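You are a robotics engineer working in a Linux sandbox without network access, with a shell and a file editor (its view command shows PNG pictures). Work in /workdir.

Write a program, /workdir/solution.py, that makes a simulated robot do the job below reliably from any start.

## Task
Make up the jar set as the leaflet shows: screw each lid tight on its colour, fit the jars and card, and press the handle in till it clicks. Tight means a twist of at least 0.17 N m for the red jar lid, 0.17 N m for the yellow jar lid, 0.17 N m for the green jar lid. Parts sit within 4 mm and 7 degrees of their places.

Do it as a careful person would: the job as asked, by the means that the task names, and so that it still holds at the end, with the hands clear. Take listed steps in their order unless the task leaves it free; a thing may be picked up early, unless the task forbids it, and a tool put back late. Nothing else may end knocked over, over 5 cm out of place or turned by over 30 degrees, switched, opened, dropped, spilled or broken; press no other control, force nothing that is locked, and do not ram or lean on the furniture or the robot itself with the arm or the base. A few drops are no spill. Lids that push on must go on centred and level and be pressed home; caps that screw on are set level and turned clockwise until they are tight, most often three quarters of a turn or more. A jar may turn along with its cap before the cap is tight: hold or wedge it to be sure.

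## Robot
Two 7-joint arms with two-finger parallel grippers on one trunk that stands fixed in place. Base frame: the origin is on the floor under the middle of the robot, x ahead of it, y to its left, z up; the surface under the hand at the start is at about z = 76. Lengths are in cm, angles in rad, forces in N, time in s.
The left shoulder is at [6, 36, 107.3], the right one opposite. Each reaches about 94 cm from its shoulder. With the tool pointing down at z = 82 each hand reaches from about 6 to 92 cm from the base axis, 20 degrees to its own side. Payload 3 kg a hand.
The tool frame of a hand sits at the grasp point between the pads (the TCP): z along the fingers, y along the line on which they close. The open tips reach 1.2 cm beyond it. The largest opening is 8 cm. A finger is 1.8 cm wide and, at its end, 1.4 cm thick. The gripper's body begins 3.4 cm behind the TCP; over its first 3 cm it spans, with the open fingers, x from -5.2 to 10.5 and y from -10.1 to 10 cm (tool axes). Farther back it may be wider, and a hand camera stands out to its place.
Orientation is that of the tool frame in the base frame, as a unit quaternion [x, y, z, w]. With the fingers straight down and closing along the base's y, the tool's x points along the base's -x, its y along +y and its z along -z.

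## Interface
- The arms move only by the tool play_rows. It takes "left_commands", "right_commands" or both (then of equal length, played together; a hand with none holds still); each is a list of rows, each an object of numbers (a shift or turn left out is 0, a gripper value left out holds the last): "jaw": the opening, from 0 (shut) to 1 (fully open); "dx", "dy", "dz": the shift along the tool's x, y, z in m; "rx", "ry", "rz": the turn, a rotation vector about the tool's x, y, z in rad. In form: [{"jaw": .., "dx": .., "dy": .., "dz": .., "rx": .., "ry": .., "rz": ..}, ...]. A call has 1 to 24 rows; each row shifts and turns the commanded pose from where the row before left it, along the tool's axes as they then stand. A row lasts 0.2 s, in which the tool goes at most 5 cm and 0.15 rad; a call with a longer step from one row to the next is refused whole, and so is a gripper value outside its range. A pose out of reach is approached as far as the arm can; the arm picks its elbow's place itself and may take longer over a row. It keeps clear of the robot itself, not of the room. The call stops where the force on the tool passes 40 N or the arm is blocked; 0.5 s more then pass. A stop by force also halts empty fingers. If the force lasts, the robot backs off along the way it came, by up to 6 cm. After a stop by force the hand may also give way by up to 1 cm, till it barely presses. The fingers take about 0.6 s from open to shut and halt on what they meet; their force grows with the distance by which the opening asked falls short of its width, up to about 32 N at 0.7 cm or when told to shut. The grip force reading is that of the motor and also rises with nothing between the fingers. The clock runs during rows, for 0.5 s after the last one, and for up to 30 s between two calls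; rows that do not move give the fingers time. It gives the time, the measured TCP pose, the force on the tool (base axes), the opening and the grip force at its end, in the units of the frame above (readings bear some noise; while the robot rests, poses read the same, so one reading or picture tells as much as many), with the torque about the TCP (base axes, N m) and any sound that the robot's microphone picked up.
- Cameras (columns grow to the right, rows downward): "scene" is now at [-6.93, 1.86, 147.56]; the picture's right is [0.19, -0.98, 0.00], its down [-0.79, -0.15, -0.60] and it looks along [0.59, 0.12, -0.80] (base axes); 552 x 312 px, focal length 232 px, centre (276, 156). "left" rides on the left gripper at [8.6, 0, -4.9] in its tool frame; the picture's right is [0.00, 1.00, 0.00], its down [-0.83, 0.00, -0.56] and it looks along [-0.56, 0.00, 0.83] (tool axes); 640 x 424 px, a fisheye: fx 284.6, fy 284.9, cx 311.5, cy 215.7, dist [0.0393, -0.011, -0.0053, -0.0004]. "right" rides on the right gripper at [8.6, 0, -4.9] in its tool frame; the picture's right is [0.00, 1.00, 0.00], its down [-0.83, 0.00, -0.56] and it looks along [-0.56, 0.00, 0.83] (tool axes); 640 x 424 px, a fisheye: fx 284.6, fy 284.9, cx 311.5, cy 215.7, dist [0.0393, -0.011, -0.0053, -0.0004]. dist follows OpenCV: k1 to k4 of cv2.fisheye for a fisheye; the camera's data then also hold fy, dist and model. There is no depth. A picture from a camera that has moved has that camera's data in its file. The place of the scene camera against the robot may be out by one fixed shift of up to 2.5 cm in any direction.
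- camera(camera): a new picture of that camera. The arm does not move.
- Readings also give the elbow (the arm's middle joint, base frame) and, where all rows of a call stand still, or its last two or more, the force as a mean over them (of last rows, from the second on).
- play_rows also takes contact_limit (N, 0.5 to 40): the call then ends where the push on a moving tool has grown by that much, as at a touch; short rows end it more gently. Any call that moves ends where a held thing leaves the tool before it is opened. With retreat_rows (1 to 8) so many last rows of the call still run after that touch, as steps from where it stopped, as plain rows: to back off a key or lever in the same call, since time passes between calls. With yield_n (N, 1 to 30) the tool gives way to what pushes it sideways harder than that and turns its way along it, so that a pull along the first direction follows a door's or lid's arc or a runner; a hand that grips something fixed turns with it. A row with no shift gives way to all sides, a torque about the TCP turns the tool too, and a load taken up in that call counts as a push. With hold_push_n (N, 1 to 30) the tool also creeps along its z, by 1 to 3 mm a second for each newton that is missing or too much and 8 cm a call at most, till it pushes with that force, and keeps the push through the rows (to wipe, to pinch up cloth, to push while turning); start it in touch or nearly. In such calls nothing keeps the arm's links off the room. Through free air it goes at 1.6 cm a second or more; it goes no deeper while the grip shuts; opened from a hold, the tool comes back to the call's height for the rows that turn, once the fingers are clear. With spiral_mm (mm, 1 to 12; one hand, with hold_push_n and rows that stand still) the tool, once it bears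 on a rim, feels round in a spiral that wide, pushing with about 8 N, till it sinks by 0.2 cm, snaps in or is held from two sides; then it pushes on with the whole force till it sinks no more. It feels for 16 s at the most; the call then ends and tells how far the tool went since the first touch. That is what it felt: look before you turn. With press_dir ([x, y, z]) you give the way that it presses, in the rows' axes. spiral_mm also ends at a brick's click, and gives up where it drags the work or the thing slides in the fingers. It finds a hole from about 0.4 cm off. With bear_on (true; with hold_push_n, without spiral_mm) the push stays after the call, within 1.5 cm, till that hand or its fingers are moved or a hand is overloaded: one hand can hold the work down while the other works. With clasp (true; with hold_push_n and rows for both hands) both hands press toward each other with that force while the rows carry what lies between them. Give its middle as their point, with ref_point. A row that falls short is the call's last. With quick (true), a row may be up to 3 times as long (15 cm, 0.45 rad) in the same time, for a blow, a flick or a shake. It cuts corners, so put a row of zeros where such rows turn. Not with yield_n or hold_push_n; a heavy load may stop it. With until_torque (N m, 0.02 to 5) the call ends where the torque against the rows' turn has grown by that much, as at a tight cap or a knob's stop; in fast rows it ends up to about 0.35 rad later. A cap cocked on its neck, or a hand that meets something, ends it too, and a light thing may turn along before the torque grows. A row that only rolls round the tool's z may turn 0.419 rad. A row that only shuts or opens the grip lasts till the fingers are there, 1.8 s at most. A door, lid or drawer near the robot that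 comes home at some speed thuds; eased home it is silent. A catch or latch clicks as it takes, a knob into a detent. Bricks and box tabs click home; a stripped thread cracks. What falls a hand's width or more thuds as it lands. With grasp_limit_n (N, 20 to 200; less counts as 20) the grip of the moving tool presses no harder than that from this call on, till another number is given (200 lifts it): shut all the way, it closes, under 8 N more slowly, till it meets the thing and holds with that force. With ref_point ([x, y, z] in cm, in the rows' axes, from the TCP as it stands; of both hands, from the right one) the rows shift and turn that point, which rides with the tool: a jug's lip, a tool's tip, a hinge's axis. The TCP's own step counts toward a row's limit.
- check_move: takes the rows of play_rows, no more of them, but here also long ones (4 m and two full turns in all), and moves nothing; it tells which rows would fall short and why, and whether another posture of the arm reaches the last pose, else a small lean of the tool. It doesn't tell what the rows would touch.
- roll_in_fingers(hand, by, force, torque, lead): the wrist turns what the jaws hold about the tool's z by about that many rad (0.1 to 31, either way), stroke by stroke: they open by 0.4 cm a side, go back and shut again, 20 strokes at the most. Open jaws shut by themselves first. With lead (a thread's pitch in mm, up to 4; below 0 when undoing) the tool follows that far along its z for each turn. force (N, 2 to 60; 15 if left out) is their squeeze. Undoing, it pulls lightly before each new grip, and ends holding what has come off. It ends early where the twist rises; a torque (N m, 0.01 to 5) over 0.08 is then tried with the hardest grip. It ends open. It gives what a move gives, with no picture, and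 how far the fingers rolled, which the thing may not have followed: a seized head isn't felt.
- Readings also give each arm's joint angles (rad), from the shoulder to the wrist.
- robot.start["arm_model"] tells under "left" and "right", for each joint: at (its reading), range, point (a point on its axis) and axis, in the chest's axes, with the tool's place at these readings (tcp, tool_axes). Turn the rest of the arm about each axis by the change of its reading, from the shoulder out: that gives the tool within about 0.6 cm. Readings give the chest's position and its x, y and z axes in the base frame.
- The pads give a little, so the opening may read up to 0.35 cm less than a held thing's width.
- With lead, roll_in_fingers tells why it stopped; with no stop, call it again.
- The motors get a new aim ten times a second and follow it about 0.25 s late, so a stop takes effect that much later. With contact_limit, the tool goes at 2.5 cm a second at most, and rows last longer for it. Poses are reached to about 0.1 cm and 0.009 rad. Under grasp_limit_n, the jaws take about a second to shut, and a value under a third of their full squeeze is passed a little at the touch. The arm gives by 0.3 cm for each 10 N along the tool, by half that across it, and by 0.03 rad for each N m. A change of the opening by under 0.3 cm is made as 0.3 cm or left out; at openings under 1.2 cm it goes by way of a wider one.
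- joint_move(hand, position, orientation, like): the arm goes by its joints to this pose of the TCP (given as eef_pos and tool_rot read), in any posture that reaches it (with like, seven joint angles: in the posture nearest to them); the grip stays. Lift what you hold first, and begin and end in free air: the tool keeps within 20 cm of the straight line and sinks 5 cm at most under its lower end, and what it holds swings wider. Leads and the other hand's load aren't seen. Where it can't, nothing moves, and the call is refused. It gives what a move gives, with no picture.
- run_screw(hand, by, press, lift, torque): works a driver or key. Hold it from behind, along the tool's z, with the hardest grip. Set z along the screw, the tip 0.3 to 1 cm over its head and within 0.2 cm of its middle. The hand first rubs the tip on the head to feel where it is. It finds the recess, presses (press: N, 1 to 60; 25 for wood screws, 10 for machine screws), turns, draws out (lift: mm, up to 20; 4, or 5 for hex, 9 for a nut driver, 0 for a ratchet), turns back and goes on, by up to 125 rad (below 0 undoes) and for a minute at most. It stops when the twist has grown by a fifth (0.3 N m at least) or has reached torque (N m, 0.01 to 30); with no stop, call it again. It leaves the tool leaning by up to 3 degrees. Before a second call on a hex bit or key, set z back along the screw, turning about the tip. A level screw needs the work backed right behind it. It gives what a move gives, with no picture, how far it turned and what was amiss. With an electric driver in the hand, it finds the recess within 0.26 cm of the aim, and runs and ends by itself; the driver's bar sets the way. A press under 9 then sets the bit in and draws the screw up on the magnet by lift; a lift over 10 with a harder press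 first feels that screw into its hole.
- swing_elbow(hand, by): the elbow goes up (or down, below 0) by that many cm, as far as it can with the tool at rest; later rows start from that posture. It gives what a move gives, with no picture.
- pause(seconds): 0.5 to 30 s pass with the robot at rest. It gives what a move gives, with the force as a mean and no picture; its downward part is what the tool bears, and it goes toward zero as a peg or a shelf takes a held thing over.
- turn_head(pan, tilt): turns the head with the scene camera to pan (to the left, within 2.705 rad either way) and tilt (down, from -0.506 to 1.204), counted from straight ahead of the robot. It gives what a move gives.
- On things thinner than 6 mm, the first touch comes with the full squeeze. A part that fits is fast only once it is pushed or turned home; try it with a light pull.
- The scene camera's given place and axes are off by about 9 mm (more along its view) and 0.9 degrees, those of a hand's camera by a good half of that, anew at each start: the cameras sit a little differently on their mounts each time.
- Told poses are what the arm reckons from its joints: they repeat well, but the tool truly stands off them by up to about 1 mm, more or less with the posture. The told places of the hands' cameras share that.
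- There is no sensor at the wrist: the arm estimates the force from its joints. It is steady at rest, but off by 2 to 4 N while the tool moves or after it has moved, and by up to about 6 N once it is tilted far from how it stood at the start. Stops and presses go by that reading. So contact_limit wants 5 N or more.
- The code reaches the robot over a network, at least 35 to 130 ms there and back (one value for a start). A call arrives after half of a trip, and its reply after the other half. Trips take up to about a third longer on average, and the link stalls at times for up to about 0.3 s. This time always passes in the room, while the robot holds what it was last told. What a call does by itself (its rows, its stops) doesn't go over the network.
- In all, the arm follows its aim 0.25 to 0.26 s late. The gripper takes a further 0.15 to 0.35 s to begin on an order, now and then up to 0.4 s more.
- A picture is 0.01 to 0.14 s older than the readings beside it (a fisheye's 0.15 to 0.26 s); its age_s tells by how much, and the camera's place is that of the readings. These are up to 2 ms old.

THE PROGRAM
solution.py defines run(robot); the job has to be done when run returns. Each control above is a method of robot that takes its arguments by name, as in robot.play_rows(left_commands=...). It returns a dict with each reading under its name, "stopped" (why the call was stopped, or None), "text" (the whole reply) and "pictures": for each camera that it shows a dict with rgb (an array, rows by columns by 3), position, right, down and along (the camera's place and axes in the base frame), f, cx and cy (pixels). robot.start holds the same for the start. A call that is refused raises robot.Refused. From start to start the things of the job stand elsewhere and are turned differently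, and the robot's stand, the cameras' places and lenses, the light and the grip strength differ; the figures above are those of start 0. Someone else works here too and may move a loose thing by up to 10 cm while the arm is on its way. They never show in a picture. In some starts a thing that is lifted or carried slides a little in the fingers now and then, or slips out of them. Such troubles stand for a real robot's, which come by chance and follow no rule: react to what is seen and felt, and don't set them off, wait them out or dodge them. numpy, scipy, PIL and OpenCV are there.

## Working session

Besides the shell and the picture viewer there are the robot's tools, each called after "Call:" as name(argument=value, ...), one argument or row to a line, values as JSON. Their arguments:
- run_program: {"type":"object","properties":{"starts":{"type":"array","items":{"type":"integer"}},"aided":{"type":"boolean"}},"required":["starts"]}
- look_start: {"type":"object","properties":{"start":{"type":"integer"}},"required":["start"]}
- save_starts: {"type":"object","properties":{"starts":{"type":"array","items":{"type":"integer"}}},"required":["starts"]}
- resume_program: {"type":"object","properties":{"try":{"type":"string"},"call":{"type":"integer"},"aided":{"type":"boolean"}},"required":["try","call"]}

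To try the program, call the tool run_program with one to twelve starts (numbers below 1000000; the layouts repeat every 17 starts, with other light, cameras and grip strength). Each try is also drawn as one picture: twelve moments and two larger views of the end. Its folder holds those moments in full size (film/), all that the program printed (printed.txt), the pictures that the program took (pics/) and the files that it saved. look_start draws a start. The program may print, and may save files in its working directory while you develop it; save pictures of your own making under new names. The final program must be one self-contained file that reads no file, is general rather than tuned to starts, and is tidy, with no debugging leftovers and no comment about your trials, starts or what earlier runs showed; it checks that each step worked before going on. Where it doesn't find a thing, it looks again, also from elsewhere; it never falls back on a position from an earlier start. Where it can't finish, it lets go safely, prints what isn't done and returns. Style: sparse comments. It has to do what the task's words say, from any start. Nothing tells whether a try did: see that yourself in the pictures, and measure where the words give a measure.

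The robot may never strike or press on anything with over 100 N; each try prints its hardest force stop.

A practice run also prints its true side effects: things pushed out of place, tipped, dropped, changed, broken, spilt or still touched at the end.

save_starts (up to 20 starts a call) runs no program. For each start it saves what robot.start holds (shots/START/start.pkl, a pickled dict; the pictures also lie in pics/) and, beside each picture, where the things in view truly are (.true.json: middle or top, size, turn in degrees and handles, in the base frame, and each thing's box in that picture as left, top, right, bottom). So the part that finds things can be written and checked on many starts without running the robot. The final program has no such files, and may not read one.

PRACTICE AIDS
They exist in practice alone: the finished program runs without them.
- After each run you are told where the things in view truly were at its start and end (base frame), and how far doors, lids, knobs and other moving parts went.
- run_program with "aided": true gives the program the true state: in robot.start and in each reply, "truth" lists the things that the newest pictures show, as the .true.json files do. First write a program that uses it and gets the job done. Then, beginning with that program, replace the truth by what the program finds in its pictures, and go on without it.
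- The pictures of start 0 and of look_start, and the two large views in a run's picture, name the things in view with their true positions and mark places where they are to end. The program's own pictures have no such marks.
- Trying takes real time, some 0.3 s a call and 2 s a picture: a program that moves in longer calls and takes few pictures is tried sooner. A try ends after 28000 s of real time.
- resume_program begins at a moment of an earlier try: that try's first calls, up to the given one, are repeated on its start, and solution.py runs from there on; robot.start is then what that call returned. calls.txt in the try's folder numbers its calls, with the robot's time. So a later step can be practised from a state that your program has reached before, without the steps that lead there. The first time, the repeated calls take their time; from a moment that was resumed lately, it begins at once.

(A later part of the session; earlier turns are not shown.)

Call:
run_program(
  starts=[122,124,103,109,112,113,114,115,116,117,118,119],
  aided=true,
)

```text
start 122: the program ran to its end; ended at 730 s after 516 calls; force stops 4, the hardest at 48 N; side effects: none; picture: runs/025_start122/film.png
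truly, at the start (base frame, cm): wooden jar carrier middle [46.0, 17.8, 78.4], turned 167.0 degrees; red sweet jar middle [37.4, 40.8, 80.5], turned 87.0 degrees; yellow sweet jar middle [42.4, 33.2, 80.5], turned 75.0 degrees; green sweet jar middle [57.9, 40.2, 80.5], turned 50.0 degrees; whale card middle [59.1, -3.7, 79.7], turned -90.0 degrees; red jar lid middle [34.3, 1.4, 77.5], turned 42.0 degrees; yellow jar lid middle [55.7, 29.3, 77.7], turned 32.0 degrees; green jar lid middle [46.7, -0.2, 77.7], turned -101.0 degrees; carrying handle middle [50.5, -15.1, 83.8], turned 0.0 degrees; handle holder middle [50.5, -15.1, 77.9], turned 0.0 degrees; slotted block middle [59.1, -3.7, 77.7], turned -90.0 degrees; beige work board middle [49.8, 17.4, 76.4], turned -90.0 degrees; leaflet middle [76.3, 11.7, 89.3], turned -89.0 degrees
truly, at the end (base frame, cm): wooden jar carrier middle [46.4, 18.1, 78.4], turned 164.0 degrees; red sweet jar middle [52.5, 15.4, 81.3], turned 70.0 degrees; yellow sweet jar middle [46.1, 17.2, 81.3], turned 70.0 degrees; green sweet jar middle [39.7, 18.9, 81.3], turned -20.0 degrees; whale card middle [47.2, 21.5, 80.0], turned 164.0 degrees; red jar lid middle [52.5, 15.4, 84.5], turned -14.0 degrees; yellow jar lid middle [46.1, 17.2, 84.5], turned -65.0 degrees; green jar lid middle [39.7, 18.9, 84.5], turned -172.0 degrees; carrying handle middle [46.1, 17.2, 84.1], turned -15.0 degrees; beige work board middle [49.9, 17.3, 76.4], turned -90.0 degrees
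truly, parts that move: upper blank right front tab turns from 90 (shut) to 0 (open) degrees: -0 at the start, -0 to -0 on the way, -0 at the end
[39] red jar: it slipped from the fingers
[326] green lid: the hand met something
[395] green lid: the hand met something

start 124: the program ran to its end; ended at 1434 s after 888 calls; force stops 0; side effects: jar handle on the floor; picture: runs/025_start124/film.png
truly, at the start (base frame, cm): wooden jar carrier middle [69.9, 16.9, 78.4], turned -5.0 degrees; red sweet jar middle [60.9, 58.8, 78.5], turned -156.0 degrees; yellow sweet jar middle [62.8, 29.3, 80.5], turned 36.0 degrees; green sweet jar middle [76.9, 34.2, 80.5], turned -138.0 degrees; whale card middle [80.0, -5.0, 79.7], turned -90.0 degrees; red jar lid middle [60.0, 5.4, 77.7], turned 175.0 degrees; yellow jar lid middle [68.9, 0.0, 77.7], turned 36.0 degrees; green jar lid middle [54.5, -8.4, 77.4], turned 35.0 degrees; carrying handle middle [71.5, -16.5, 83.8], turned 0.0 degrees; beige work board middle [70.5, 16.0, 76.4], turned -90.0 degrees; handle holder middle [71.5, -16.5, 77.9], turned 0.0 degrees
truly, at the end (base frame, cm): wooden jar carrier middle [67.3, 12.2, 78.4], turned 7.0 degrees; red sweet jar middle [60.6, 12.3, 81.3], turned 98.0 degrees; yellow sweet jar middle [67.2, 13.1, 81.3], turned 94.0 degrees; green sweet jar middle [73.8, 13.9, 81.3], turned -178.0 degrees; whale card middle [67.7, 8.6, 80.0], turned 7.0 degrees; red jar lid middle [60.6, 12.3, 84.5], turned 116.0 degrees; yellow jar lid middle [67.2, 13.1, 84.5], turned -27.0 degrees; green jar lid middle [73.8, 13.9, 84.5], turned -7.0 degrees; carrying handle middle [86.1, -59.0, 0.9], turned 75.0 degrees
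[79] yellow jar: it slipped from the fingers
[516] handle: it slipped from the fingers
[556] handle: the handle is not to be seen
[585] handle: the handle is not to be seen
[616] handle: the handle is not to be seen
[645] handle: the handle is not to be seen
[676] handle: the handle is not to be seen
[705] handle: the handle is not to be seen
[736] handle: the handle is not to be seen
[765] handle: the handle is not to be seen
[796] handle: the handle is not to be seen
[825] handle: the handle is not to be seen
[856] handle: the handle is not to be seen
[885] handle: the handle is not to be seen
[888] Not done: the handle and what follows it.

start 103: the program ran to its end; ended at 642 s after 463 calls; force stops 0; side effects: none; picture: runs/025_start103/film.png
truly, at the start (base frame, cm): wooden jar carrier middle [67.8, 21.8, 78.4], turned -179.0 degrees; red sweet jar middle [80.7, 44.9, 80.5], turned 110.0 degrees; yellow sweet jar middle [72.0, 4.4, 80.5], turned 155.0 degrees; green sweet jar middle [82.1, 34.8, 80.5], turned -31.0 degrees; whale card middle [80.0, -10.0, 79.7], turned -90.0 degrees; red jar lid middle [55.1, -13.2, 77.5], turned 148.0 degrees; yellow jar lid middle [58.2, -1.1, 77.7], turned -179.0 degrees; green jar lid middle [54.5, 10.2, 77.4], turned -57.0 degrees; carrying handle middle [71.5, -21.5, 83.8], turned 0.0 degrees; handle holder middle [71.5, -21.5, 77.9], turned 0.0 degrees; beige work board middle [70.5, 11.0, 76.4], turned -90.0 degrees; slotted block middle [80.0, -10.0, 77.7], turned -90.0 degrees
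truly, at the end (base frame, cm): wooden jar carrier middle [67.1, 9.8, 78.4], turned -138.0 degrees; red sweet jar middle [72.6, 13.6, 81.3], turned 131.0 degrees; yellow sweet jar middle [67.7, 9.0, 81.3], turned -135.0 degrees; green sweet jar middle [62.8, 4.7, 81.3], turned 38.0 degrees; whale card middle [64.8, 12.4, 80.0], turned -138.0 degrees; red jar lid middle [72.6, 13.6, 84.5], turned 176.0 degrees; yellow jar lid middle [67.7, 9.0, 84.5], turned 160.0 degrees; green jar lid middle [62.8, 4.7, 84.5], turned -94.0 degrees; carrying handle middle [67.7, 9.1, 84.1], turned 42.0 degrees
truly, parts that move: upper blank right front tab turns from 90 (shut) to 0 (open) degrees: -0 at the start, -0 to -0 on the way, -0 at the end; lower blank right front tab turns from 90 (shut) to 0 (open) degrees: -0 at the start, -0 to -0 on the way, -0 at the end

start 109: the program ran to its end; ended at 800 s after 527 calls; force stops 0; side effects: none; picture: runs/025_start109/film.png
truly, at the start (base frame, cm): wooden jar carrier middle [56.2, 13.9, 78.4], turned 90.0 degrees; red sweet jar middle [52.8, 40.8, 80.5], turned -45.0 degrees; yellow sweet jar middle [38.6, 22.8, 80.1], turned -117.0 degrees; green sweet jar middle [43.2, 35.3, 80.5], turned -37.0 degrees; whale card middle [65.0, -15.0, 79.7], turned -90.0 degrees; red jar lid middle [55.6, -15.0, 77.7], turned 26.0 degrees; yellow jar lid middle [41.7, 12.3, 77.7], turned 132.0 degrees; green jar lid middle [47.2, -1.4, 77.7], turned -167.0 degrees; carrying handle middle [56.5, -26.5, 83.8], turned 0.0 degrees; handle holder middle [56.5, -26.5, 77.9], turned 0.0 degrees; slotted block middle [65.0, -15.0, 77.7], turned -90.0 degrees; gift with a red bow middle [81.0, 35.7, 85.9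], turned -89.0 degrees; maroon gift middle [81.1, 35.9, 79.2], turned -90.0 degrees; beige work board middle [55.5, 6.0, 76.4], turned -90.0 degrees; leaflet middle [82.1, 2.8, 89.3], turned -92.0 degrees; gift with a pink bow middle [100.3, 35.5, 85.9], turned -91.0 degrees
truly, at the end (base frame, cm): wooden jar carrier middle [56.0, 13.7, 78.4], turned 43.0 degrees; red sweet jar middle [50.5, 9.8, 81.3], turned -139.0 degrees; yellow sweet jar middle [55.3, 14.3, 81.3], turned -142.0 degrees; green sweet jar middle [60.1, 18.9, 81.3], turned -140.0 degrees; whale card middle [58.5, 11.1, 80.0], turned 43.0 degrees; red jar lid middle [50.5, 9.8, 84.5], turned -109.0 degrees; yellow jar lid middle [55.3, 14.3, 84.5], turned -16.0 degrees; green jar lid middle [60.1, 18.9, 84.5], turned 93.0 degrees; carrying handle middle [55.3, 14.3, 84.1], turned 43.0 degrees; handle holder middle [56.6, -26.4, 77.9], turned 0.0 degrees
truly, parts that move: upper blank right front tab turns from 90 (shut) to 0 (open) degrees: -0 at the start, -0 to -0 on the way, -0 at the end; lower blank right front tab turns from 90 (shut) to 0 (open) degrees: -0 at the start, -0 to -0 on the way, -0 at the end
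[68] yellow jar: the carrier is not where it was seen

start 112: the program ran to its end; ended at 674 s after 460 calls; force stops 0; side effects: none; picture: runs/025_start112/film.png
truly, at the start (base frame, cm): wooden jar carrier middle [61.4, 6.4, 78.4], turned -180.0 degrees; red sweet jar middle [68.6, 28.7, 80.5], turned -157.0 degrees; yellow sweet jar middle [44.6, 28.6, 80.3], turned 143.0 degrees; green sweet jar middle [52.9, 47.2, 80.5], turned 164.0 degrees; whale card middle [70.0, -10.0, 79.7], turned -90.0 degrees; red jar lid middle [47.6, -5.9, 77.7], turned -39.0 degrees; yellow jar lid middle [43.9, 3.9, 77.3], turned 13.0 degrees; green jar lid middle [60.5, -12.5, 77.7], turned 35.0 degrees; carrying handle middle [61.5, -21.5, 83.8], turned 0.0 degrees; beige work board middle [60.5, 11.0, 76.4], turned -90.0 degrees; handle holder middle [61.5, -21.5, 77.9], turned 0.0 degrees; slotted block middle [70.0, -10.0, 77.7], turned -90.0 degrees; gift with a red bow middle [86.0, 40.7, 85.9], turned -89.0 degrees; leaflet middle [87.5, 6.0, 89.3], turned -90.0 degrees
truly, at the end (base frame, cm): wooden jar carrier middle [61.3, 6.6, 78.4], turned 178.0 degrees; red sweet jar middle [67.9, 5.4, 81.3], turned 174.0 degrees; yellow sweet jar middle [61.3, 5.6, 81.3], turned 83.0 degrees; green sweet jar middle [54.7, 5.9, 81.3], turned 174.0 degrees; whale card middle [61.5, 10.2, 80.0], turned 178.0 degrees; red jar lid middle [67.9, 5.4, 84.5], turned -19.0 degrees; yellow jar lid middle [61.3, 5.6, 84.5], turned -75.0 degrees; green jar lid middle [54.7, 5.9, 84.5], turned 103.0 degrees; carrying handle middle [61.3, 5.6, 84.1], turned -2.0 degrees

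start 113: the program ran to its end; ended at 1756 s after 1081 calls; force stops 0; side effects: none; picture: runs/025_start113/film.png
truly, at the start (base frame, cm): wooden jar carrier middle [66.0, 20.5, 78.4], turned 66.0 degrees; red sweet jar middle [63.3, 37.7, 80.5], turned -166.0 degrees; yellow sweet jar middle [64.6, 47.9, 80.5], turned 6.0 degrees; green sweet jar middle [47.5, 25.4, 80.5], turned 165.0 degrees; whale card middle [70.0, -10.0, 79.7], turned -90.0 degrees; red jar lid middle [62.2, -1.9, 77.7], turned -32.0 degrees; yellow jar lid middle [52.9, 1.9, 77.7], turned 161.0 degrees; green jar lid middle [44.6, -8.6, 77.4], turned 14.0 degrees; carrying handle middle [61.5, -21.5, 83.8], turned 0.0 degrees; handle holder middle [61.5, -21.5, 77.9], turned 0.0 degrees; slotted block middle [70.0, -10.0, 77.7], turned -90.0 degrees; leaflet middle [86.9, 3.9, 89.3], turned -91.0 degrees
truly, at the end (base frame, cm): wooden jar carrier middle [63.0, 20.3, 78.4], turned 61.0 degrees; red sweet jar middle [59.0, 14.9, 81.3], turned 148.0 degrees; yellow sweet jar middle [62.1, 20.7, 81.3], turned -28.0 degrees; green sweet jar middle [65.3, 26.5, 81.3], turned 147.0 degrees; whale card middle [66.9, -8.7, 78.1], turned -90.0 degrees; red jar lid middle [59.0, 14.9, 84.5], turned -140.0 degrees; yellow jar lid middle [62.1, 20.7, 84.5], turned 93.0 degrees; green jar lid middle [65.3, 26.5, 84.5], turned -2.0 degrees; carrying handle middle [61.6, -21.6, 83.8], turned 0.0 degrees
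truly, parts that move: upper blank right front tab turns from 90 (shut) to 0 (open) degrees: -0 at the start, -0 to -0 on the way, -0 at the end
[129] red lid: it does not sit in its place
[154] red lid: it does not sit in its place
[284] yellow lid: it does not sit in its place
[427] green lid: it does not sit in its place
[541] card: it slipped from the fingers
[565] card: the card is not where it was seen
[629] card: the fingers closed to 0.0 cm
[676] card: the card is not to be seen
[707] card: the card is not to be seen
[738] card: the card is not to be seen
[784] card: the fingers closed to 0.0 cm
[831] card: the card is not to be seen
[862] card: the card is not to be seen
[893] card: the card is not to be seen
[924] card: the card is not to be seen
[955] card: the card is not to be seen
[986] card: the card is not to be seen
[1029] card: the card is not where it was seen
[1076] Not done: the card and what follows it.

start 114: the program ran to its end; ended at 871 s after 596 calls; force stops 0; side effects: none; picture: runs/025_start114/film.png
truly, at the start (base frame, cm): wooden jar carrier middle [57.8, 3.4, 78.4], turned -90.0 degrees; red sweet jar middle [45.4, 37.8, 80.5], turned -172.0 degrees; yellow sweet jar middle [59.7, 22.3, 80.5], turned 63.0 degrees; green sweet jar middle [42.0, 30.3, 80.5], turned 81.0 degrees; whale card middle [64.2, -17.6, 79.7], turned -90.0 degrees; red jar lid middle [52.1, -21.4, 77.7], turned -160.0 degrees; yellow jar lid middle [41.6, -12.5, 77.7], turned 92.0 degrees; green jar lid middle [46.3, -1.9, 77.7], turned 96.0 degrees; carrying handle middle [55.7, -29.1, 83.8], turned 0.0 degrees; handle holder middle [55.7, -29.1, 77.9], turned 0.0 degrees; slotted block middle [64.2, -17.6, 77.7], turned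 -90.0 degrees; gift with a red bow middle [81.0, 35.7, 85.9], turned -89.0 degrees; beige work board middle [54.7, 3.4, 76.4], turned -90.0 degrees; leaflet middle [82.3, 2.9, 89.3], turned -87.0 degrees; maroon gift middle [81.1, 35.9, 79.2], turned -91.0 degrees
truly, at the end (base frame, cm): wooden jar carrier middle [59.9, 26.4, 78.4], turned -74.0 degrees; red sweet jar middle [59.0, 33.0, 81.3], turned -163.0 degrees; yellow sweet jar middle [60.8, 26.6, 81.3], turned 102.0 degrees; green sweet jar middle [62.7, 20.3, 81.3], turned 101.0 degrees; whale card middle [56.6, 25.3, 80.6], turned -73.0 degrees; red jar lid middle [59.0, 33.0, 84.5], turned 134.0 degrees; yellow jar lid middle [60.8, 26.6, 84.5], turned 46.0 degrees; green jar lid middle [62.7, 20.3, 84.5], turned 1.0 degrees; carrying handle middle [55.7, -29.1, 83.8], turned 0.0 degrees; handle holder middle [55.7, -29.1, 77.9], turned 0.0 degrees
[39] red jar: it slipped from the fingers
[80] yellow jar: it slipped from the fingers
[146] red lid: the fingers closed to 0.0 cm
[489] card: it does not sit in its place
[511] card: the card is not where it was seen
[545] card: the card is not where it was seen
[579] card: the card is not where it was seen
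[593] card: no place for the carrier suits the card
[593] card: no place for the carrier suits the card
[593] card: no place for the carrier suits the card
[593] card: no place for the carrier suits the card
[593] card: no place for the carrier suits the card
[593] card: no place for the carrier suits the card
[593] card: no place for the carrier suits the card
[593] card: no place for the carrier suits the card
[593] Not done: the card and what follows it.

start 115: the program ran to its end; ended at 675 s after 482 calls; force stops 0; side effects: none; picture: runs/025_start115/film.png
truly, at the start (base frame, cm): wooden jar carrier middle [63.6, 6.0, 78.4], turned -90.0 degrees; red sweet jar middle [72.2, 22.8, 80.5], turned 105.0 degrees; yellow sweet jar middle [52.4, 4.4, 80.5], turned 157.0 degrees; green sweet jar middle [44.1, 25.7, 80.2], turned -77.0 degrees; whale card middle [70.0, -15.0, 79.7], turned -90.0 degrees; red jar lid middle [44.1, 0.0, 77.3], turned -133.0 degrees; yellow jar lid middle [47.5, 13.7, 77.7], turned 39.0 degrees; green jar lid middle [49.0, -8.1, 77.7], turned 7.0 degrees; carrying handle middle [61.5, -26.5, 83.8], turned 0.0 degrees; handle holder middle [61.5, -26.5, 77.9], turned 0.0 degrees; beige work board middle [60.5, 6.0, 76.4], turned -90.0 degrees; slotted block middle [70.0, -15.0, 77.7], turned -90.0 degrees
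truly, at the end (base frame, cm): wooden jar carrier middle [63.7, 5.9, 78.4], turned -93.0 degrees; red sweet jar middle [65.1, 12.4, 81.3], turned 82.0 degrees; yellow sweet jar middle [64.7, 5.8, 81.3], turned 173.0 degrees; green sweet jar middle [64.3, -0.8, 81.3], turned -97.0 degrees; whale card middle [60.1, 6.1, 80.0], turned -93.0 degrees; red jar lid middle [65.1, 12.4, 84.5], turned 128.0 degrees; yellow jar lid middle [64.7, 5.8, 84.5], turned -39.0 degrees; green jar lid middle [64.3, -0.8, 84.5], turned -68.0 degrees; carrying handle middle [64.7, 5.8, 84.1], turned 87.0 degrees; handle holder middle [61.6, -26.6, 77.9], turned 0.0 degrees

start 116: the program ran to its end; ended at 766 s after 510 calls; force stops 0; side effects: none; picture: runs/025_start116/film.png
truly, at the start (base frame, cm): wooden jar carrier middle [45.7, 18.9, 78.4], turned 89.0 degrees; red sweet jar middle [63.9, 32.6, 80.5], turned 160.0 degrees; yellow sweet jar middle [66.6, 22.4, 80.5], turned 116.0 degrees; green sweet jar middle [67.8, 48.8, 80.5], turned -69.0 degrees; whale card middle [70.0, -5.0, 79.7], turned -90.0 degrees; red jar lid middle [59.6, 11.7, 77.7], turned 18.0 degrees; yellow jar lid middle [56.5, 4.2, 77.7], turned -80.0 degrees; green jar lid middle [53.0, -6.0, 77.7], turned -118.0 degrees; carrying handle middle [61.5, -16.5, 83.8], turned 0.0 degrees; beige work board middle [60.5, 16.0, 76.4], turned -90.0 degrees; handle holder middle [61.5, -16.5, 77.9], turned 0.0 degrees; gift with a red bow middle [86.0, 45.7, 85.9], turned -89.0 degrees; slotted block middle [70.0, -5.0, 77.7], turned -90.0 degrees; maroon gift middle [86.1, 45.9, 79.2], turned -91.0 degrees; leaflet middle [88.0, 12.4, 89.3], turned -91.0 degrees
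truly, at the end (base frame, cm): wooden jar carrier middle [55.4, 38.6, 78.4], turned 88.0 degrees; red sweet jar middle [54.2, 32.1, 81.3], turned 174.0 degrees; yellow sweet jar middle [54.4, 38.7, 81.3], turned 83.0 degrees; green sweet jar middle [54.7, 45.3, 81.3], turned 173.0 degrees; whale card middle [58.9, 38.6, 80.0], turned 88.0 degrees; red jar lid middle [54.2, 32.1, 84.5], turned -44.0 degrees; yellow jar lid middle [54.4, 38.7, 84.5], turned -142.0 degrees; green jar lid middle [54.7, 45.3, 84.5], turned -130.0 degrees; carrying handle middle [54.4, 38.7, 84.1], turned 88.0 degrees
truly, parts that move: upper blank right front tab turns from 90 (shut) to 0 (open) degrees: -0 at the start, -0 to -0 on the way, -0 at the end
[331] green lid: the fingers closed to 0.0 cm

start 117: the program ran to its end; ended at 680 s after 471 calls; force stops 0; side effects: none; picture: runs/025_start117/film.png
truly, at the start (base frame, cm): wooden jar carrier middle [60.8, 14.6, 78.4], turned 24.0 degrees; red sweet jar middle [47.1, 42.0, 80.5], turned -132.0 degrees; yellow sweet jar middle [55.6, 31.9, 80.5], turned 39.0 degrees; green sweet jar middle [65.9, 52.0, 80.5], turned -179.0 degrees; whale card middle [70.4, -4.8, 79.7], turned -90.0 degrees; red jar lid middle [53.4, -7.3, 77.7], turned -90.0 degrees; yellow jar lid middle [61.4, -3.8, 77.7], turned -90.0 degrees; green jar lid middle [45.1, -1.8, 77.4], turned 122.0 degrees; carrying handle middle [61.9, -16.3, 83.8], turned 0.0 degrees; handle holder middle [61.9, -16.3, 77.9], turned 0.0 degrees; slotted block middle [70.4, -4.8, 77.7], turned -90.0 degrees; beige work board middle [60.9, 16.2, 76.4], turned -90.0 degrees
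truly, at the end (base frame, cm): wooden jar carrier middle [61.1, 13.9, 78.4], turned 16.0 degrees; red sweet jar middle [54.5, 13.0, 81.3], turned -168.0 degrees; yellow sweet jar middle [60.8, 14.8, 81.3], turned 12.0 degrees; green sweet jar middle [67.2, 16.6, 81.3], turned -169.0 degrees; whale card middle [62.1, 10.6, 80.0], turned 16.0 degrees; red jar lid middle [54.5, 13.0, 84.5], turned 167.0 degrees; yellow jar lid middle [60.8, 14.8, 84.5], turned -159.0 degrees; green jar lid middle [67.2, 16.6, 84.5], turned 71.0 degrees; carrying handle middle [60.8, 14.8, 84.1], turned 16.0 degrees
truly, parts that move: upper blank right front tab turns from 90 (shut) to 0 (open) degrees: -0 at the start, -0 to -0 on the way, -0 at the end; lower blank right front tab turns from 90 (shut) to 0 (open) degrees: -0 at the start, -0 to -0 on the way, -0 at the end

start 118: the program ran to its end; ended at 693 s after 498 calls; force stops 0; side effects: none; picture: runs/025_start118/film.png
truly, at the start (base frame, cm): wooden jar carrier middle [66.9, 8.0, 78.4], turned -175.0 degrees; red sweet jar middle [55.2, 46.0, 80.5], turned -81.0 degrees; yellow sweet jar middle [74.1, 45.6, 80.5], turned 55.0 degrees; green sweet jar middle [66.6, 49.1, 80.5], turned -180.0 degrees; whale card middle [75.2, -8.7, 79.7], turned -90.0 degrees; red jar lid middle [49.4, 2.4, 77.3], turned 71.0 degrees; yellow jar lid middle [58.6, 18.1, 77.7], turned -123.0 degrees; green jar lid middle [54.1, -5.6, 77.7], turned -64.0 degrees; carrying handle middle [66.7, -20.2, 83.8], turned 0.0 degrees; handle holder middle [66.7, -20.2, 77.9], turned 0.0 degrees; slotted block middle [75.2, -8.7, 77.7], turned -90.0 degrees; beige work board middle [65.7, 12.3, 76.4], turned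 -90.0 degrees; leaflet middle [91.7, 4.6, 89.3], turned -91.0 degrees
truly, at the end (base frame, cm): wooden jar carrier middle [64.2, 8.1, 78.4], turned -163.0 degrees; red sweet jar middle [70.8, 9.1, 81.3], turned -167.0 degrees; yellow sweet jar middle [64.5, 7.2, 81.3], turned 111.0 degrees; green sweet jar middle [58.1, 5.3, 81.3], turned -167.0 degrees; whale card middle [63.1, 11.5, 80.0], turned -163.0 degrees; red jar lid middle [70.8, 9.1, 84.5], turned 49.0 degrees; yellow jar lid middle [64.5, 7.2, 84.5], turned -103.0 degrees; green jar lid middle [58.1, 5.3, 84.5], turned -121.0 degrees; carrying handle middle [64.4, 7.2, 84.1], turned 17.0 degrees
truly, parts that move: upper blank right front tab turns from 90 (shut) to 0 (open) degrees: -0 at the start, -0 to -0 on the way, -0 at the end; lower blank right front tab turns from 90 (shut) to 0 (open) degrees: -0 at the start, -0 to -0 on the way, -0 at the end; upper blank front wall turns from 90 (shut) to 0 (open) degrees: 0 at the start, 0 to 0 on the way, 0 at the end
[62] yellow jar: it slipped from the fingers

start 119: the program ran to its end; ended at 911 s after 637 calls; force stops 0; side effects: none; picture: runs/025_start119/film.png
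truly, at the start (base frame, cm): wooden jar carrier middle [53.3, 7.9, 78.4], turned -90.0 degrees; red sweet jar middle [52.3, 28.0, 80.5], turned -107.0 degrees; yellow sweet jar middle [42.7, 1.1, 80.5], turned 119.0 degrees; green sweet jar middle [36.5, 39.6, 80.5], turned -97.0 degrees; whale card middle [59.8, -13.1, 79.7], turned -90.0 degrees; red jar lid middle [52.0, -12.6, 77.7], turned 91.0 degrees; yellow jar lid middle [41.6, 9.5, 77.7], turned 118.0 degrees; green jar lid middle [34.5, -5.5, 77.4], turned 179.0 degrees; carrying handle middle [51.3, -24.6, 83.8], turned 0.0 degrees; gift with a red bow middle [76.0, 35.7, 85.9], turned -89.0 degrees; maroon gift middle [76.1, 35.9, 79.2], turned -91.0 degrees; handle holder middle [51.3, -24.6, 77.9], turned 0.0 degrees; slotted block middle [59.8, -13.1, 77.7], turned -90.0 degrees; beige work board middle [50.3, 7.9, 76.4], turned -90.0 degrees; leaflet middle [76.5, -0.9, 89.3], turned -89.0 degrees; gift with a pink bow middle [95.3, 35.5, 85.9], turned -91.0 degrees
truly, at the end (base frame, cm): wooden jar carrier middle [53.7, 7.9, 78.4], turned -90.0 degrees; red sweet jar middle [54.6, 14.5, 81.3], turned -95.0 degrees; yellow sweet jar middle [54.6, 8.0, 81.3], turned 86.0 degrees; green sweet jar middle [54.6, 1.3, 81.3], turned 179.0 degrees; whale card middle [50.2, 7.9, 80.0], turned -90.0 degrees; red jar lid middle [54.6, 14.5, 84.5], turned 104.0 degrees; yellow jar lid middle [54.6, 8.0, 84.5], turned 28.0 degrees; green jar lid middle [54.6, 1.3, 84.5], turned 98.0 degrees; carrying handle middle [51.3, -24.4, 83.8], turned 0.0 degrees; handle holder middle [51.4, -24.4, 77.9], turned 0.0 degrees
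[105] red lid: it slipped from the fingers
[455] handle: the carrier is not where it was seen
[461] handle: the carrier is not where it was seen
[467] handle: the carrier is not where it was seen
[498] handle: the carrier is not where it was seen
[504] handle: the carrier is not where it was seen
[510] handle: the carrier is not where it was seen
[536] handle: it slipped from the fingers
[572] handle: the carrier is not where it was seen
[578] handle: the carrier is not where it was seen
[609] handle: the carrier is not where it was seen
[615] handle: the carrier is not where it was seen
[621] handle: the carrier is not where it was seen
[635] Not done: the handle and what follows it.
```

```bash
cd /workdir && wc -l src/*.py dev/*.py && cat build.sh && cat src/a_geom.py src/b_shapes.py
```

```text
    87 src/a_geom.py
   223 src/b_shapes.py
   383 src/c_vision.py
   138 src/d_arm.py
    55 src/e_parts.py
   347 src/f_cell.py
   289 src/g_job.py
    23 dev/brief.py
    73 dev/cal1.py
     8 dev/calls.py
    39 dev/camlib.py
    22 dev/data.py
    27 dev/dbg.py
     9 dev/dbgnames.py
    18 dev/ex1.py
    21 dev/ex2.py
    37 dev/ex3.py
    26 dev/ex4.py
    38 dev/ex5.py
    21 dev/ex6.py
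    52 dev/exlib.py
    22 dev/exp1.py
    23 dev/exp2.py
    44 dev/gather.py
    15 dev/lay.py
    21 dev/meas.py
    10 dev/meas2.py
     9 dev/meas3.py
    57 dev/mock.py
    11 dev/mont.py
    16 dev/odd.py
     9 dev/old.py
    27 dev/rec.py
    20 dev/rect.py
    30 dev/resurvey.py
    19 dev/show.py
    41 dev/vis.py
  2310 total
#!/bin/bash
cd /workdir
if [ "$1" = final ]; then cat src/[a-z]_*.py | grep -v '#D$' > solution.py; else cat src/[a-z]_*.py dev/dbg.py dev/rec.py > solution.py; fi
python -m py_compile solution.py && wc -l solution.py
"""Make up the jar set: jars into the carrier, lids screwed on, card fitted, handle pressed home.

Lengths are in cm and poses are 4 x 4 matrices in the base frame.
"""
import copy
import itertools
import math

import cv2
import numpy as np
from scipy.spatial.transform import Rotation

TABLE = 76.0
BOARD_TOP = TABLE + 0.9
BOARD_HALF = np.array([14.5, 37.0])
COLOURS = ('red', 'yellow', 'green')


class Trouble(Exception):
    """A step did not work out; lost names a thing that is not where it was taken to be."""

    def __init__(self, sign, lost=None):
        super().__init__(sign)
        self.lost = lost


# ---------------------------------------------------------------- poses

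def shift(x=0.0, y=0.0, z=0.0):
    pose = np.eye(4)
    pose[:3, 3] = x, y, z
    return pose


def motion(v):
    """Poses from rows of (shift, rotation vector)."""
    v = np.asarray(v, float)
    pose = np.zeros(v.shape[:-1] + (4, 4))
    pose[..., :3, :3] = Rotation.from_rotvec(v[..., 3:].reshape(-1, 3)).as_matrix().reshape(v.shape[:-1] + (3, 3))
    pose[..., :3, 3] = v[..., :3]
    pose[..., 3, 3] = 1
    return pose


def spin(axis, degrees):
    v = np.zeros(6)
    v[3 + 'xyz'.index(axis)] = math.radians(degrees)
    return motion(v)


def rotvec(pose):
    return Rotation.from_matrix(pose[..., :3, :3]).as_rotvec()


def inv(pose):
    return np.linalg.inv(pose)


def turned(pose, vectors):
    return np.asarray(vectors, float) @ np.swapaxes(pose[..., :3, :3], -1, -2)


def moved(pose, points):
    return turned(pose, points) + (pose[..., None, :3, 3] if pose.ndim > 2 else pose[:3, 3])


def yaw_of(pose):
    return np.degrees(np.arctan2(pose[..., 1, 0] - pose[..., 0, 1], pose[..., 0, 0] + pose[..., 1, 1]))


def tilt_of(pose):
    return np.degrees(np.arccos(np.clip(pose[..., 2, 2], -1, 1)))


def wrap(degrees, period=360.0):
    return (degrees + period / 2) % period - period / 2


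def flat(x, y, z, yaw=0.0):
    return shift(x, y, z) @ spin('z', yaw)


def apart(a, b):
    return np.linalg.norm(a[..., :3, 3] - b[..., :3, 3], axis=-1)


DOWN = spin('y', 180)


# ---------------------------------------------------------------- shapes

class Solid:
    """A union of boxes."""

    def __init__(self, frames=(), halves=()):
        self.frames = np.reshape(frames, (-1, 4, 4))
        self.halves = np.reshape(halves, (-1, 3))

    def at(self, pose):
        return Solid(pose @ self.frames, self.halves)

    def __add__(self, other):
        return Solid(np.concatenate([self.frames, other.frames]), np.concatenate([self.halves, other.halves]))

    def holds(self, points):
        return (np.abs(moved(inv(self.frames), points)) < self.halves[:, None]).all(-1).any(0)

    def hides(self, eye, points, grow=-0.04):
        back = inv(self.frames)
        start = moved(back, eye[None])
        way = moved(back, points) - start
        way[np.abs(way) < 1e-9] = 1e-9
        middle, span = -start / way, (self.halves[:, None] + grow) / np.abs(way)
        enter, leave = (middle - span).max(-1), (middle + span).min(-1)
        return ((enter < leave) & (enter < 1) & (leave > 0)).any(0)

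    def gap(self, poses, other):
        """Clearance to the other solid, for this one at each of the poses."""
        poses = np.reshape(poses, (-1, 4, 4))
        if not len(other.halves) or not len(self.halves):
            return np.full(len(poses), np.inf)
        rel = inv(poses[:, None] @ self.frames)[:, :, None] @ other.frames
        rot, way = rel[..., :3, :3], rel[..., :3, 3]
        size = np.abs(rot)
        mine = np.abs(way) - self.halves[:, None] - np.einsum('nabij,bj->nabi', size, other.halves)
        theirs = (np.abs(np.einsum('nabij,nabi->nabj', rot, way)) - other.halves
                  - np.einsum('nabij,ai->nabj', size, self.halves))
        return np.maximum(mine.max(-1), theirs.max(-1)).min((1, 2))


def boxes(*extents):
    ends = np.reshape(extents, (-1, 3, 2))
    return Solid([shift(*middle) for middle in ends.mean(-1)], np.abs(ends[..., 1] - ends[..., 0]) / 2)


def walls(x, y, outer, inner, top):
    (a, b), (c, d) = np.divide(outer, 2), np.divide(inner, 2)
    return boxes((x - a, x + a, y - b, y - d, 0, top), (x - a, x + a, y + d, y + b, 0, top),
                 (x - a, x - c, y - b, y + b, 0, top), (x + c, x + a, y - b, y + b, 0, top))


def pieces(a, b, length):
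    points = np.linspace(a, b, max(1, round(math.dist(a, b) / length)) + 1)
    return list(zip(points[:-1], points[1:]))


def box_edges(solid, length):
    """The creases of a union of axis-aligned boxes, cut into short pieces."""
    found = {}
    for pose, half in zip(solid.frames, solid.halves):
        for axis in range(3):
            along, u, v = np.roll(np.eye(3), -axis, 0)
            around = np.array([u + v, u - v, v - u, -u - v])
            for corner in around * half + pose[:3, 3]:
                line = corner + np.arange(0.05 - half[axis], half[axis], 0.1)[:, None] * along
                crease = sum(solid.holds(line + 0.02 * way) for way in around) % 2
                for start, end in np.flatnonzero(np.diff(crease, prepend=0, append=0)).reshape(-1, 2):
                    if end - start > 6:
                        found.update({tuple(np.round(a + b, 1)): (a, b) for a, b in pieces(line[start], line[end - 1], length)})
    return np.array(list(found.values()))


def ring(radius, z, count):
    angle = np.linspace(0, 2 * np.pi, count + 1)
    return np.stack([radius * np.cos(angle), radius * np.sin(angle), np.full_like(angle, z)], 1)


def grid(xs, ys, zs):
    return np.array(list(itertools.product(xs, ys, zs)), float)


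class Shape:
    """A kind of thing: its bulk, the edges to fit and the colours to look for.

    Each probe is (points, colour, weight, facing). An edge with a facing is only seen from that
    side; labelled edges run anticlockwise round a pale patch.
    """

    def __init__(self, bulk, edges, probes=(), solid=Solid(), facing=None, labelled=False):
        self.bulk, self.edges, self.probes, self.solid = bulk, edges, probes, solid
        self.facing = np.zeros((len(edges), 3)) if facing is None else np.array(facing)
        self.labelled = np.broadcast_to(labelled, len(edges))
        self.middle = bulk.frames[0, :3, 3]

    def bearing(self, riders):
        """This shape together with others, which are (shape, pose) pairs. The most central probes come first."""
        load = sum((shape.bulk.at(pose) for shape, pose in riders), Solid())
        parts = [(self, np.eye(4)), *riders]
        probes = [(moved(pose, points), colour, weight * (0.6 if shape is self else 0.6 / len(riders)), None)
                  for shape, pose in sorted(parts[::-1], key=lambda part: math.hypot(*part[1][:2, 3]) > 1)
                  for points, colour, weight, facing in shape.probes if facing is None]
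        return Shape(self.bulk + load, np.concatenate([moved(pose, shape.edges.reshape(-1, 3)) for shape, pose in parts]).reshape(-1, 2, 3),
                     probes, self.solid + load, np.concatenate([turned(pose, shape.facing) for shape, pose in parts]),
                     np.concatenate([shape.labelled for shape, _ in parts]))


PITCH, FLOOR, WALL_TOP = 6.55, 0.8, 3.0
SLOT_Y, SOCKET_X = -4.43, 11.0
JAR_HALF, JAR_HEIGHT, LABEL_MIDDLE = 2.55, 7.3, 4.065
LID_RADIUS, LID_HEIGHT = 2.5, 1.6
CARD_HEIGHT, HANDLE_HEIGHT, GROOVE_FLOOR = 4.6, 12.8, 0.5


def carrier_shape():
    solid = boxes((-12.2, 12.2, -3.275, 3.275, 0, FLOOR)) + walls(0, SLOT_Y, (7.15, 1.35), (6.45, 0.55), 2.0)
    for x in (-PITCH, 0, PITCH):
        solid += walls(x, 0, (6.55, 6.55), (5.46, 5.46), WALL_TOP)
    for x in (-SOCKET_X, SOCKET_X):
        solid += walls(x, 0, (2.15, 3.2), (1.3, 2.15), WALL_TOP)
    body = np.vstack([grid(np.linspace(-9.4, 9.4, 7), (-2.9, 2.9), (2.6,)),
                      grid((-11.8, 11.8), (-2.8, 0, 2.8), (0.4,)), grid((-11.7, 11.7), (-1.2, 1.2), (2.6,))])
    slot = grid((-3, -1, 1, 3), (-4.7,), (1.6,))
    beside = np.vstack([slot * (1, -1, 1), grid((-8, -5.5, 5.5, 8), (-5, 5), (1.6,)), grid((-13.5, 13.5), (-2, 2), (1,))])
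    bulk = boxes((-9.83, 9.83, -3.28, 3.28, 0, WALL_TOP), (-12.2, 12.2, -3.28, 3.28, 0, FLOOR),
                 (-12.1, 12.1, -1.6, 1.6, 0, WALL_TOP), (-3.6, 3.6, -5.1, 0, 0, 2.0))
    return Shape(bulk, box_edges(solid, 2.2), [(body, 'wood', 0.8, None), (slot, 'wood', 0.2, None),
                                               (beside, 'wood', -0.3, None)], solid)


def jar_shape(colour):
    outline = np.array([(-1, -1), (1, -1), (1, 1), (-1, 1), (-1, -1)]) * (1.32, 1.125) + (0, LABEL_MIDDLE)
    outline = np.insert(outline, 1, -2.6, 1)
    label = np.array([piece for a, b in zip(outline, outline[1:]) for piece in pieces(a, b, 0.8)])
    sweets = np.vstack([grid((-1.6, 1.6), (-1.6, 1.6), (1.2, 2.0, 5.2)), ring(1.2, 6.3, 8)[1:]])
    edges, facing, probes = [], [], [(sweets, colour, 0.6, None)]
    for quarter in range(4):
        side = spin('z', 90 * quarter)
        edges.append(moved(side, label))
        facing += [-side[:3, 1]] * len(label)
        paper = grid((-1, 0, 1), (-2.6,), (3.25, 4.05, 4.85))
        border = np.vstack([grid((-1, 0, 1), (-JAR_HALF,), (2.5, 5.55)), grid((-1.7, 1.7), (-JAR_HALF,), (3.4, 4.6))])
        probes += [(moved(side, paper), 'pale', 0.6, -side[:3, 1]), (moved(side, border), 'pale', -0.5, -side[:3, 1])]
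    bulk = boxes((-JAR_HALF, JAR_HALF, -JAR_HALF, JAR_HALF, 0, JAR_HEIGHT))
    return Shape(bulk, np.concatenate(edges), probes, facing=facing, labelled=True)


def lid_shape(colour):
    edges, facing = [], []
    for z, up in ((LID_HEIGHT, 1), (0, -1)):
        rim = ring(LID_RADIUS, z, 24)
        edges += list(zip(rim, rim[1:]))
        facing += [(0, 0, 0) if up > 0 else ((a + b) * (1, 1, 0) / 5) for a, b in zip(rim, rim[1:])]
    body = np.vstack([ring(2.2, 1.35, 12)[1:], ring(2.2, 0.3, 8)[1:], ring(0.8, 0.8, 3)[1:]])
    beside = np.vstack([ring(3.2, 1.6, 12)[1:], ring(1.5, 5.5, 6)[1:]])
    return Shape(boxes((-LID_RADIUS, LID_RADIUS, -LID_RADIUS, LID_RADIUS, 0, LID_HEIGHT)), np.array(edges),
                 [(body, colour, 1.0, None), (beside, colour, -0.6, None)], facing=facing)


def plain_shape(solid, length, probes=()):
    return Shape(solid, box_edges(solid, length), probes, solid)


def card_shape():
    probes = []
    for side, middle in ((-1, 'blue'), (1, 'pale')):
        facing = np.array([0, side, 0])
        probes += [(grid((-2.3, -1.2, 2.3), (0.1 * side,), (0.7, 3.0, 3.7)), 'pale', 0.7, facing),
                   (grid((-0.6, 0, 0.6), (0.1 * side,), (2.1, 2.5)), middle, 0.3, facing)]
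    return plain_shape(boxes((-3, 3, -0.1, 0.1, 0, CARD_HEIGHT)), 0.8, probes)


def handle_shape():
    solid = boxes((-11.45, 11.45, -0.9, 0.9, 11.4, HANDLE_HEIGHT), (-11.45, -10.65, -0.9, 0.9, 0, 12), (10.65, 11.45, -0.9, 0.9, 0, 12))
    wood = np.vstack([grid(np.linspace(-11, 11, 9), (-0.5, 0.5), (12.1,)), grid((-11.05, 11.05), (-0.5, 0.5), (3, 6, 9))])
    return plain_shape(solid, 1.1, [(wood, 'wood', 1.0, None)])


def stand_shape(length, width, groove, height, content=Solid()):
    """A wooden strip with a groove along it."""
    x, y = length / 2, width / 2
    solid = boxes((-x, x, -y, y, 0, GROOVE_FLOOR), (-x, x, -y, -groove / 2, 0, height), (-x, x, groove / 2, y, 0, height))
    wood = grid(np.linspace(0.4 - x, x - 0.4, 6), (0.4 - y, y - 0.4), (0.3, height - 0.3))
    beside = np.vstack([grid((-x - 1, x + 1), (-1, 1), (height,)), grid((-x / 2, x / 2), (-y - 1, y + 1), (height,))])
    shape = plain_shape(solid, 2.0, [(wood, 'wood', 1.0, None), (beside, 'wood', -0.5, None)])
    shape.solid += content.at(shift(z=GROOVE_FLOOR))
    return shape


BOARD = plain_shape(boxes((-14.5, 14.5, -37, 37, -0.9, 0)), 3.0)
CARD, HANDLE = card_shape(), handle_shape()
BLOCK, HOLDER = stand_shape(8, 4, 0.4, 1.7, CARD.solid), stand_shape(25, 5, 2.1, 2.1, HANDLE.solid)
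CARRIER = carrier_shape()
JARS = {colour: jar_shape(colour) for colour in COLOURS}
LIDS = {colour: lid_shape(colour) for colour in COLOURS}

PALM = boxes((-2.2, 2.2, -10.3, 10.3, -12, -3.4), (-3.2, 3.2, -4, 4, -12, -7), (-5.3, 0, -1.7, 1.7, -8.5, -4.2),
             (-4.6, 4.6, -9.5, 4.6, -28, -11))
CAMERA = boxes((7, 10.9, -1.3, 1.3, -8.6, -4.6), (2, 8, -0.6, 0.6, -10, -6.6))


def fingers(width):
    parts = [(0.9, 0, 1.4, -0.6, 1.2), (1.0, 0.4, 1.95, -1.4, -0.6), (1.1, 0.8, 2.6, -3.4, -1.4)]
    return boxes(*[(-x, x, side * (width / 2 + a), side * (width / 2 + b), top, tip)
                   for x, a, b, top, tip in parts for side in (-1, 1)])


def hand(width):
    return PALM + CAMERA + fingers(width)


def pads(width):
    """The outline of the dark finger pads, as the hand's camera sees it."""
    outline = np.array([((0.9, 0.15, 0.83), (0.9, 0.85, 0.83)), ((0.9, 0.92, 0.8), (0.9, 0.92, 0.15)),
                        ((0.9, 0.92, 0.15), (0.9, 0.92, -0.5)), ((0.8, 0.83, -0.67), (-0.8, 0.83, -0.67)),
                        ((-0.9, 0.75, -0.67), (-0.9, 0.15, -0.67))]) + (0, width / 2, 0)
    dark = np.vstack([grid((0.9,), (0.1, 0.45, 0.8), (-0.5, 0.1, 0.7)), grid((-0.7, 0.1), (0.1, 0.6), (-0.65,))])
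    metal = np.vstack([grid((0.9,), (1.15,), (-0.5, -0.1, 0.3, 0.7)), grid((-0.6, 0.3), (1.2,), (-1.1,)), [(0.9, 1.6, -1.2)]])
    probes = [((points + (0, width / 2, 0)) * (1, side, 1), 'pale', weight, None)
              for points, weight in ((dark, -1), (metal, 1)) for side in (-1, 1)]
    return Shape(fingers(width), np.concatenate([outline, outline[:, ::-1] * (1, -1, 1)]), probes, labelled=True)
```

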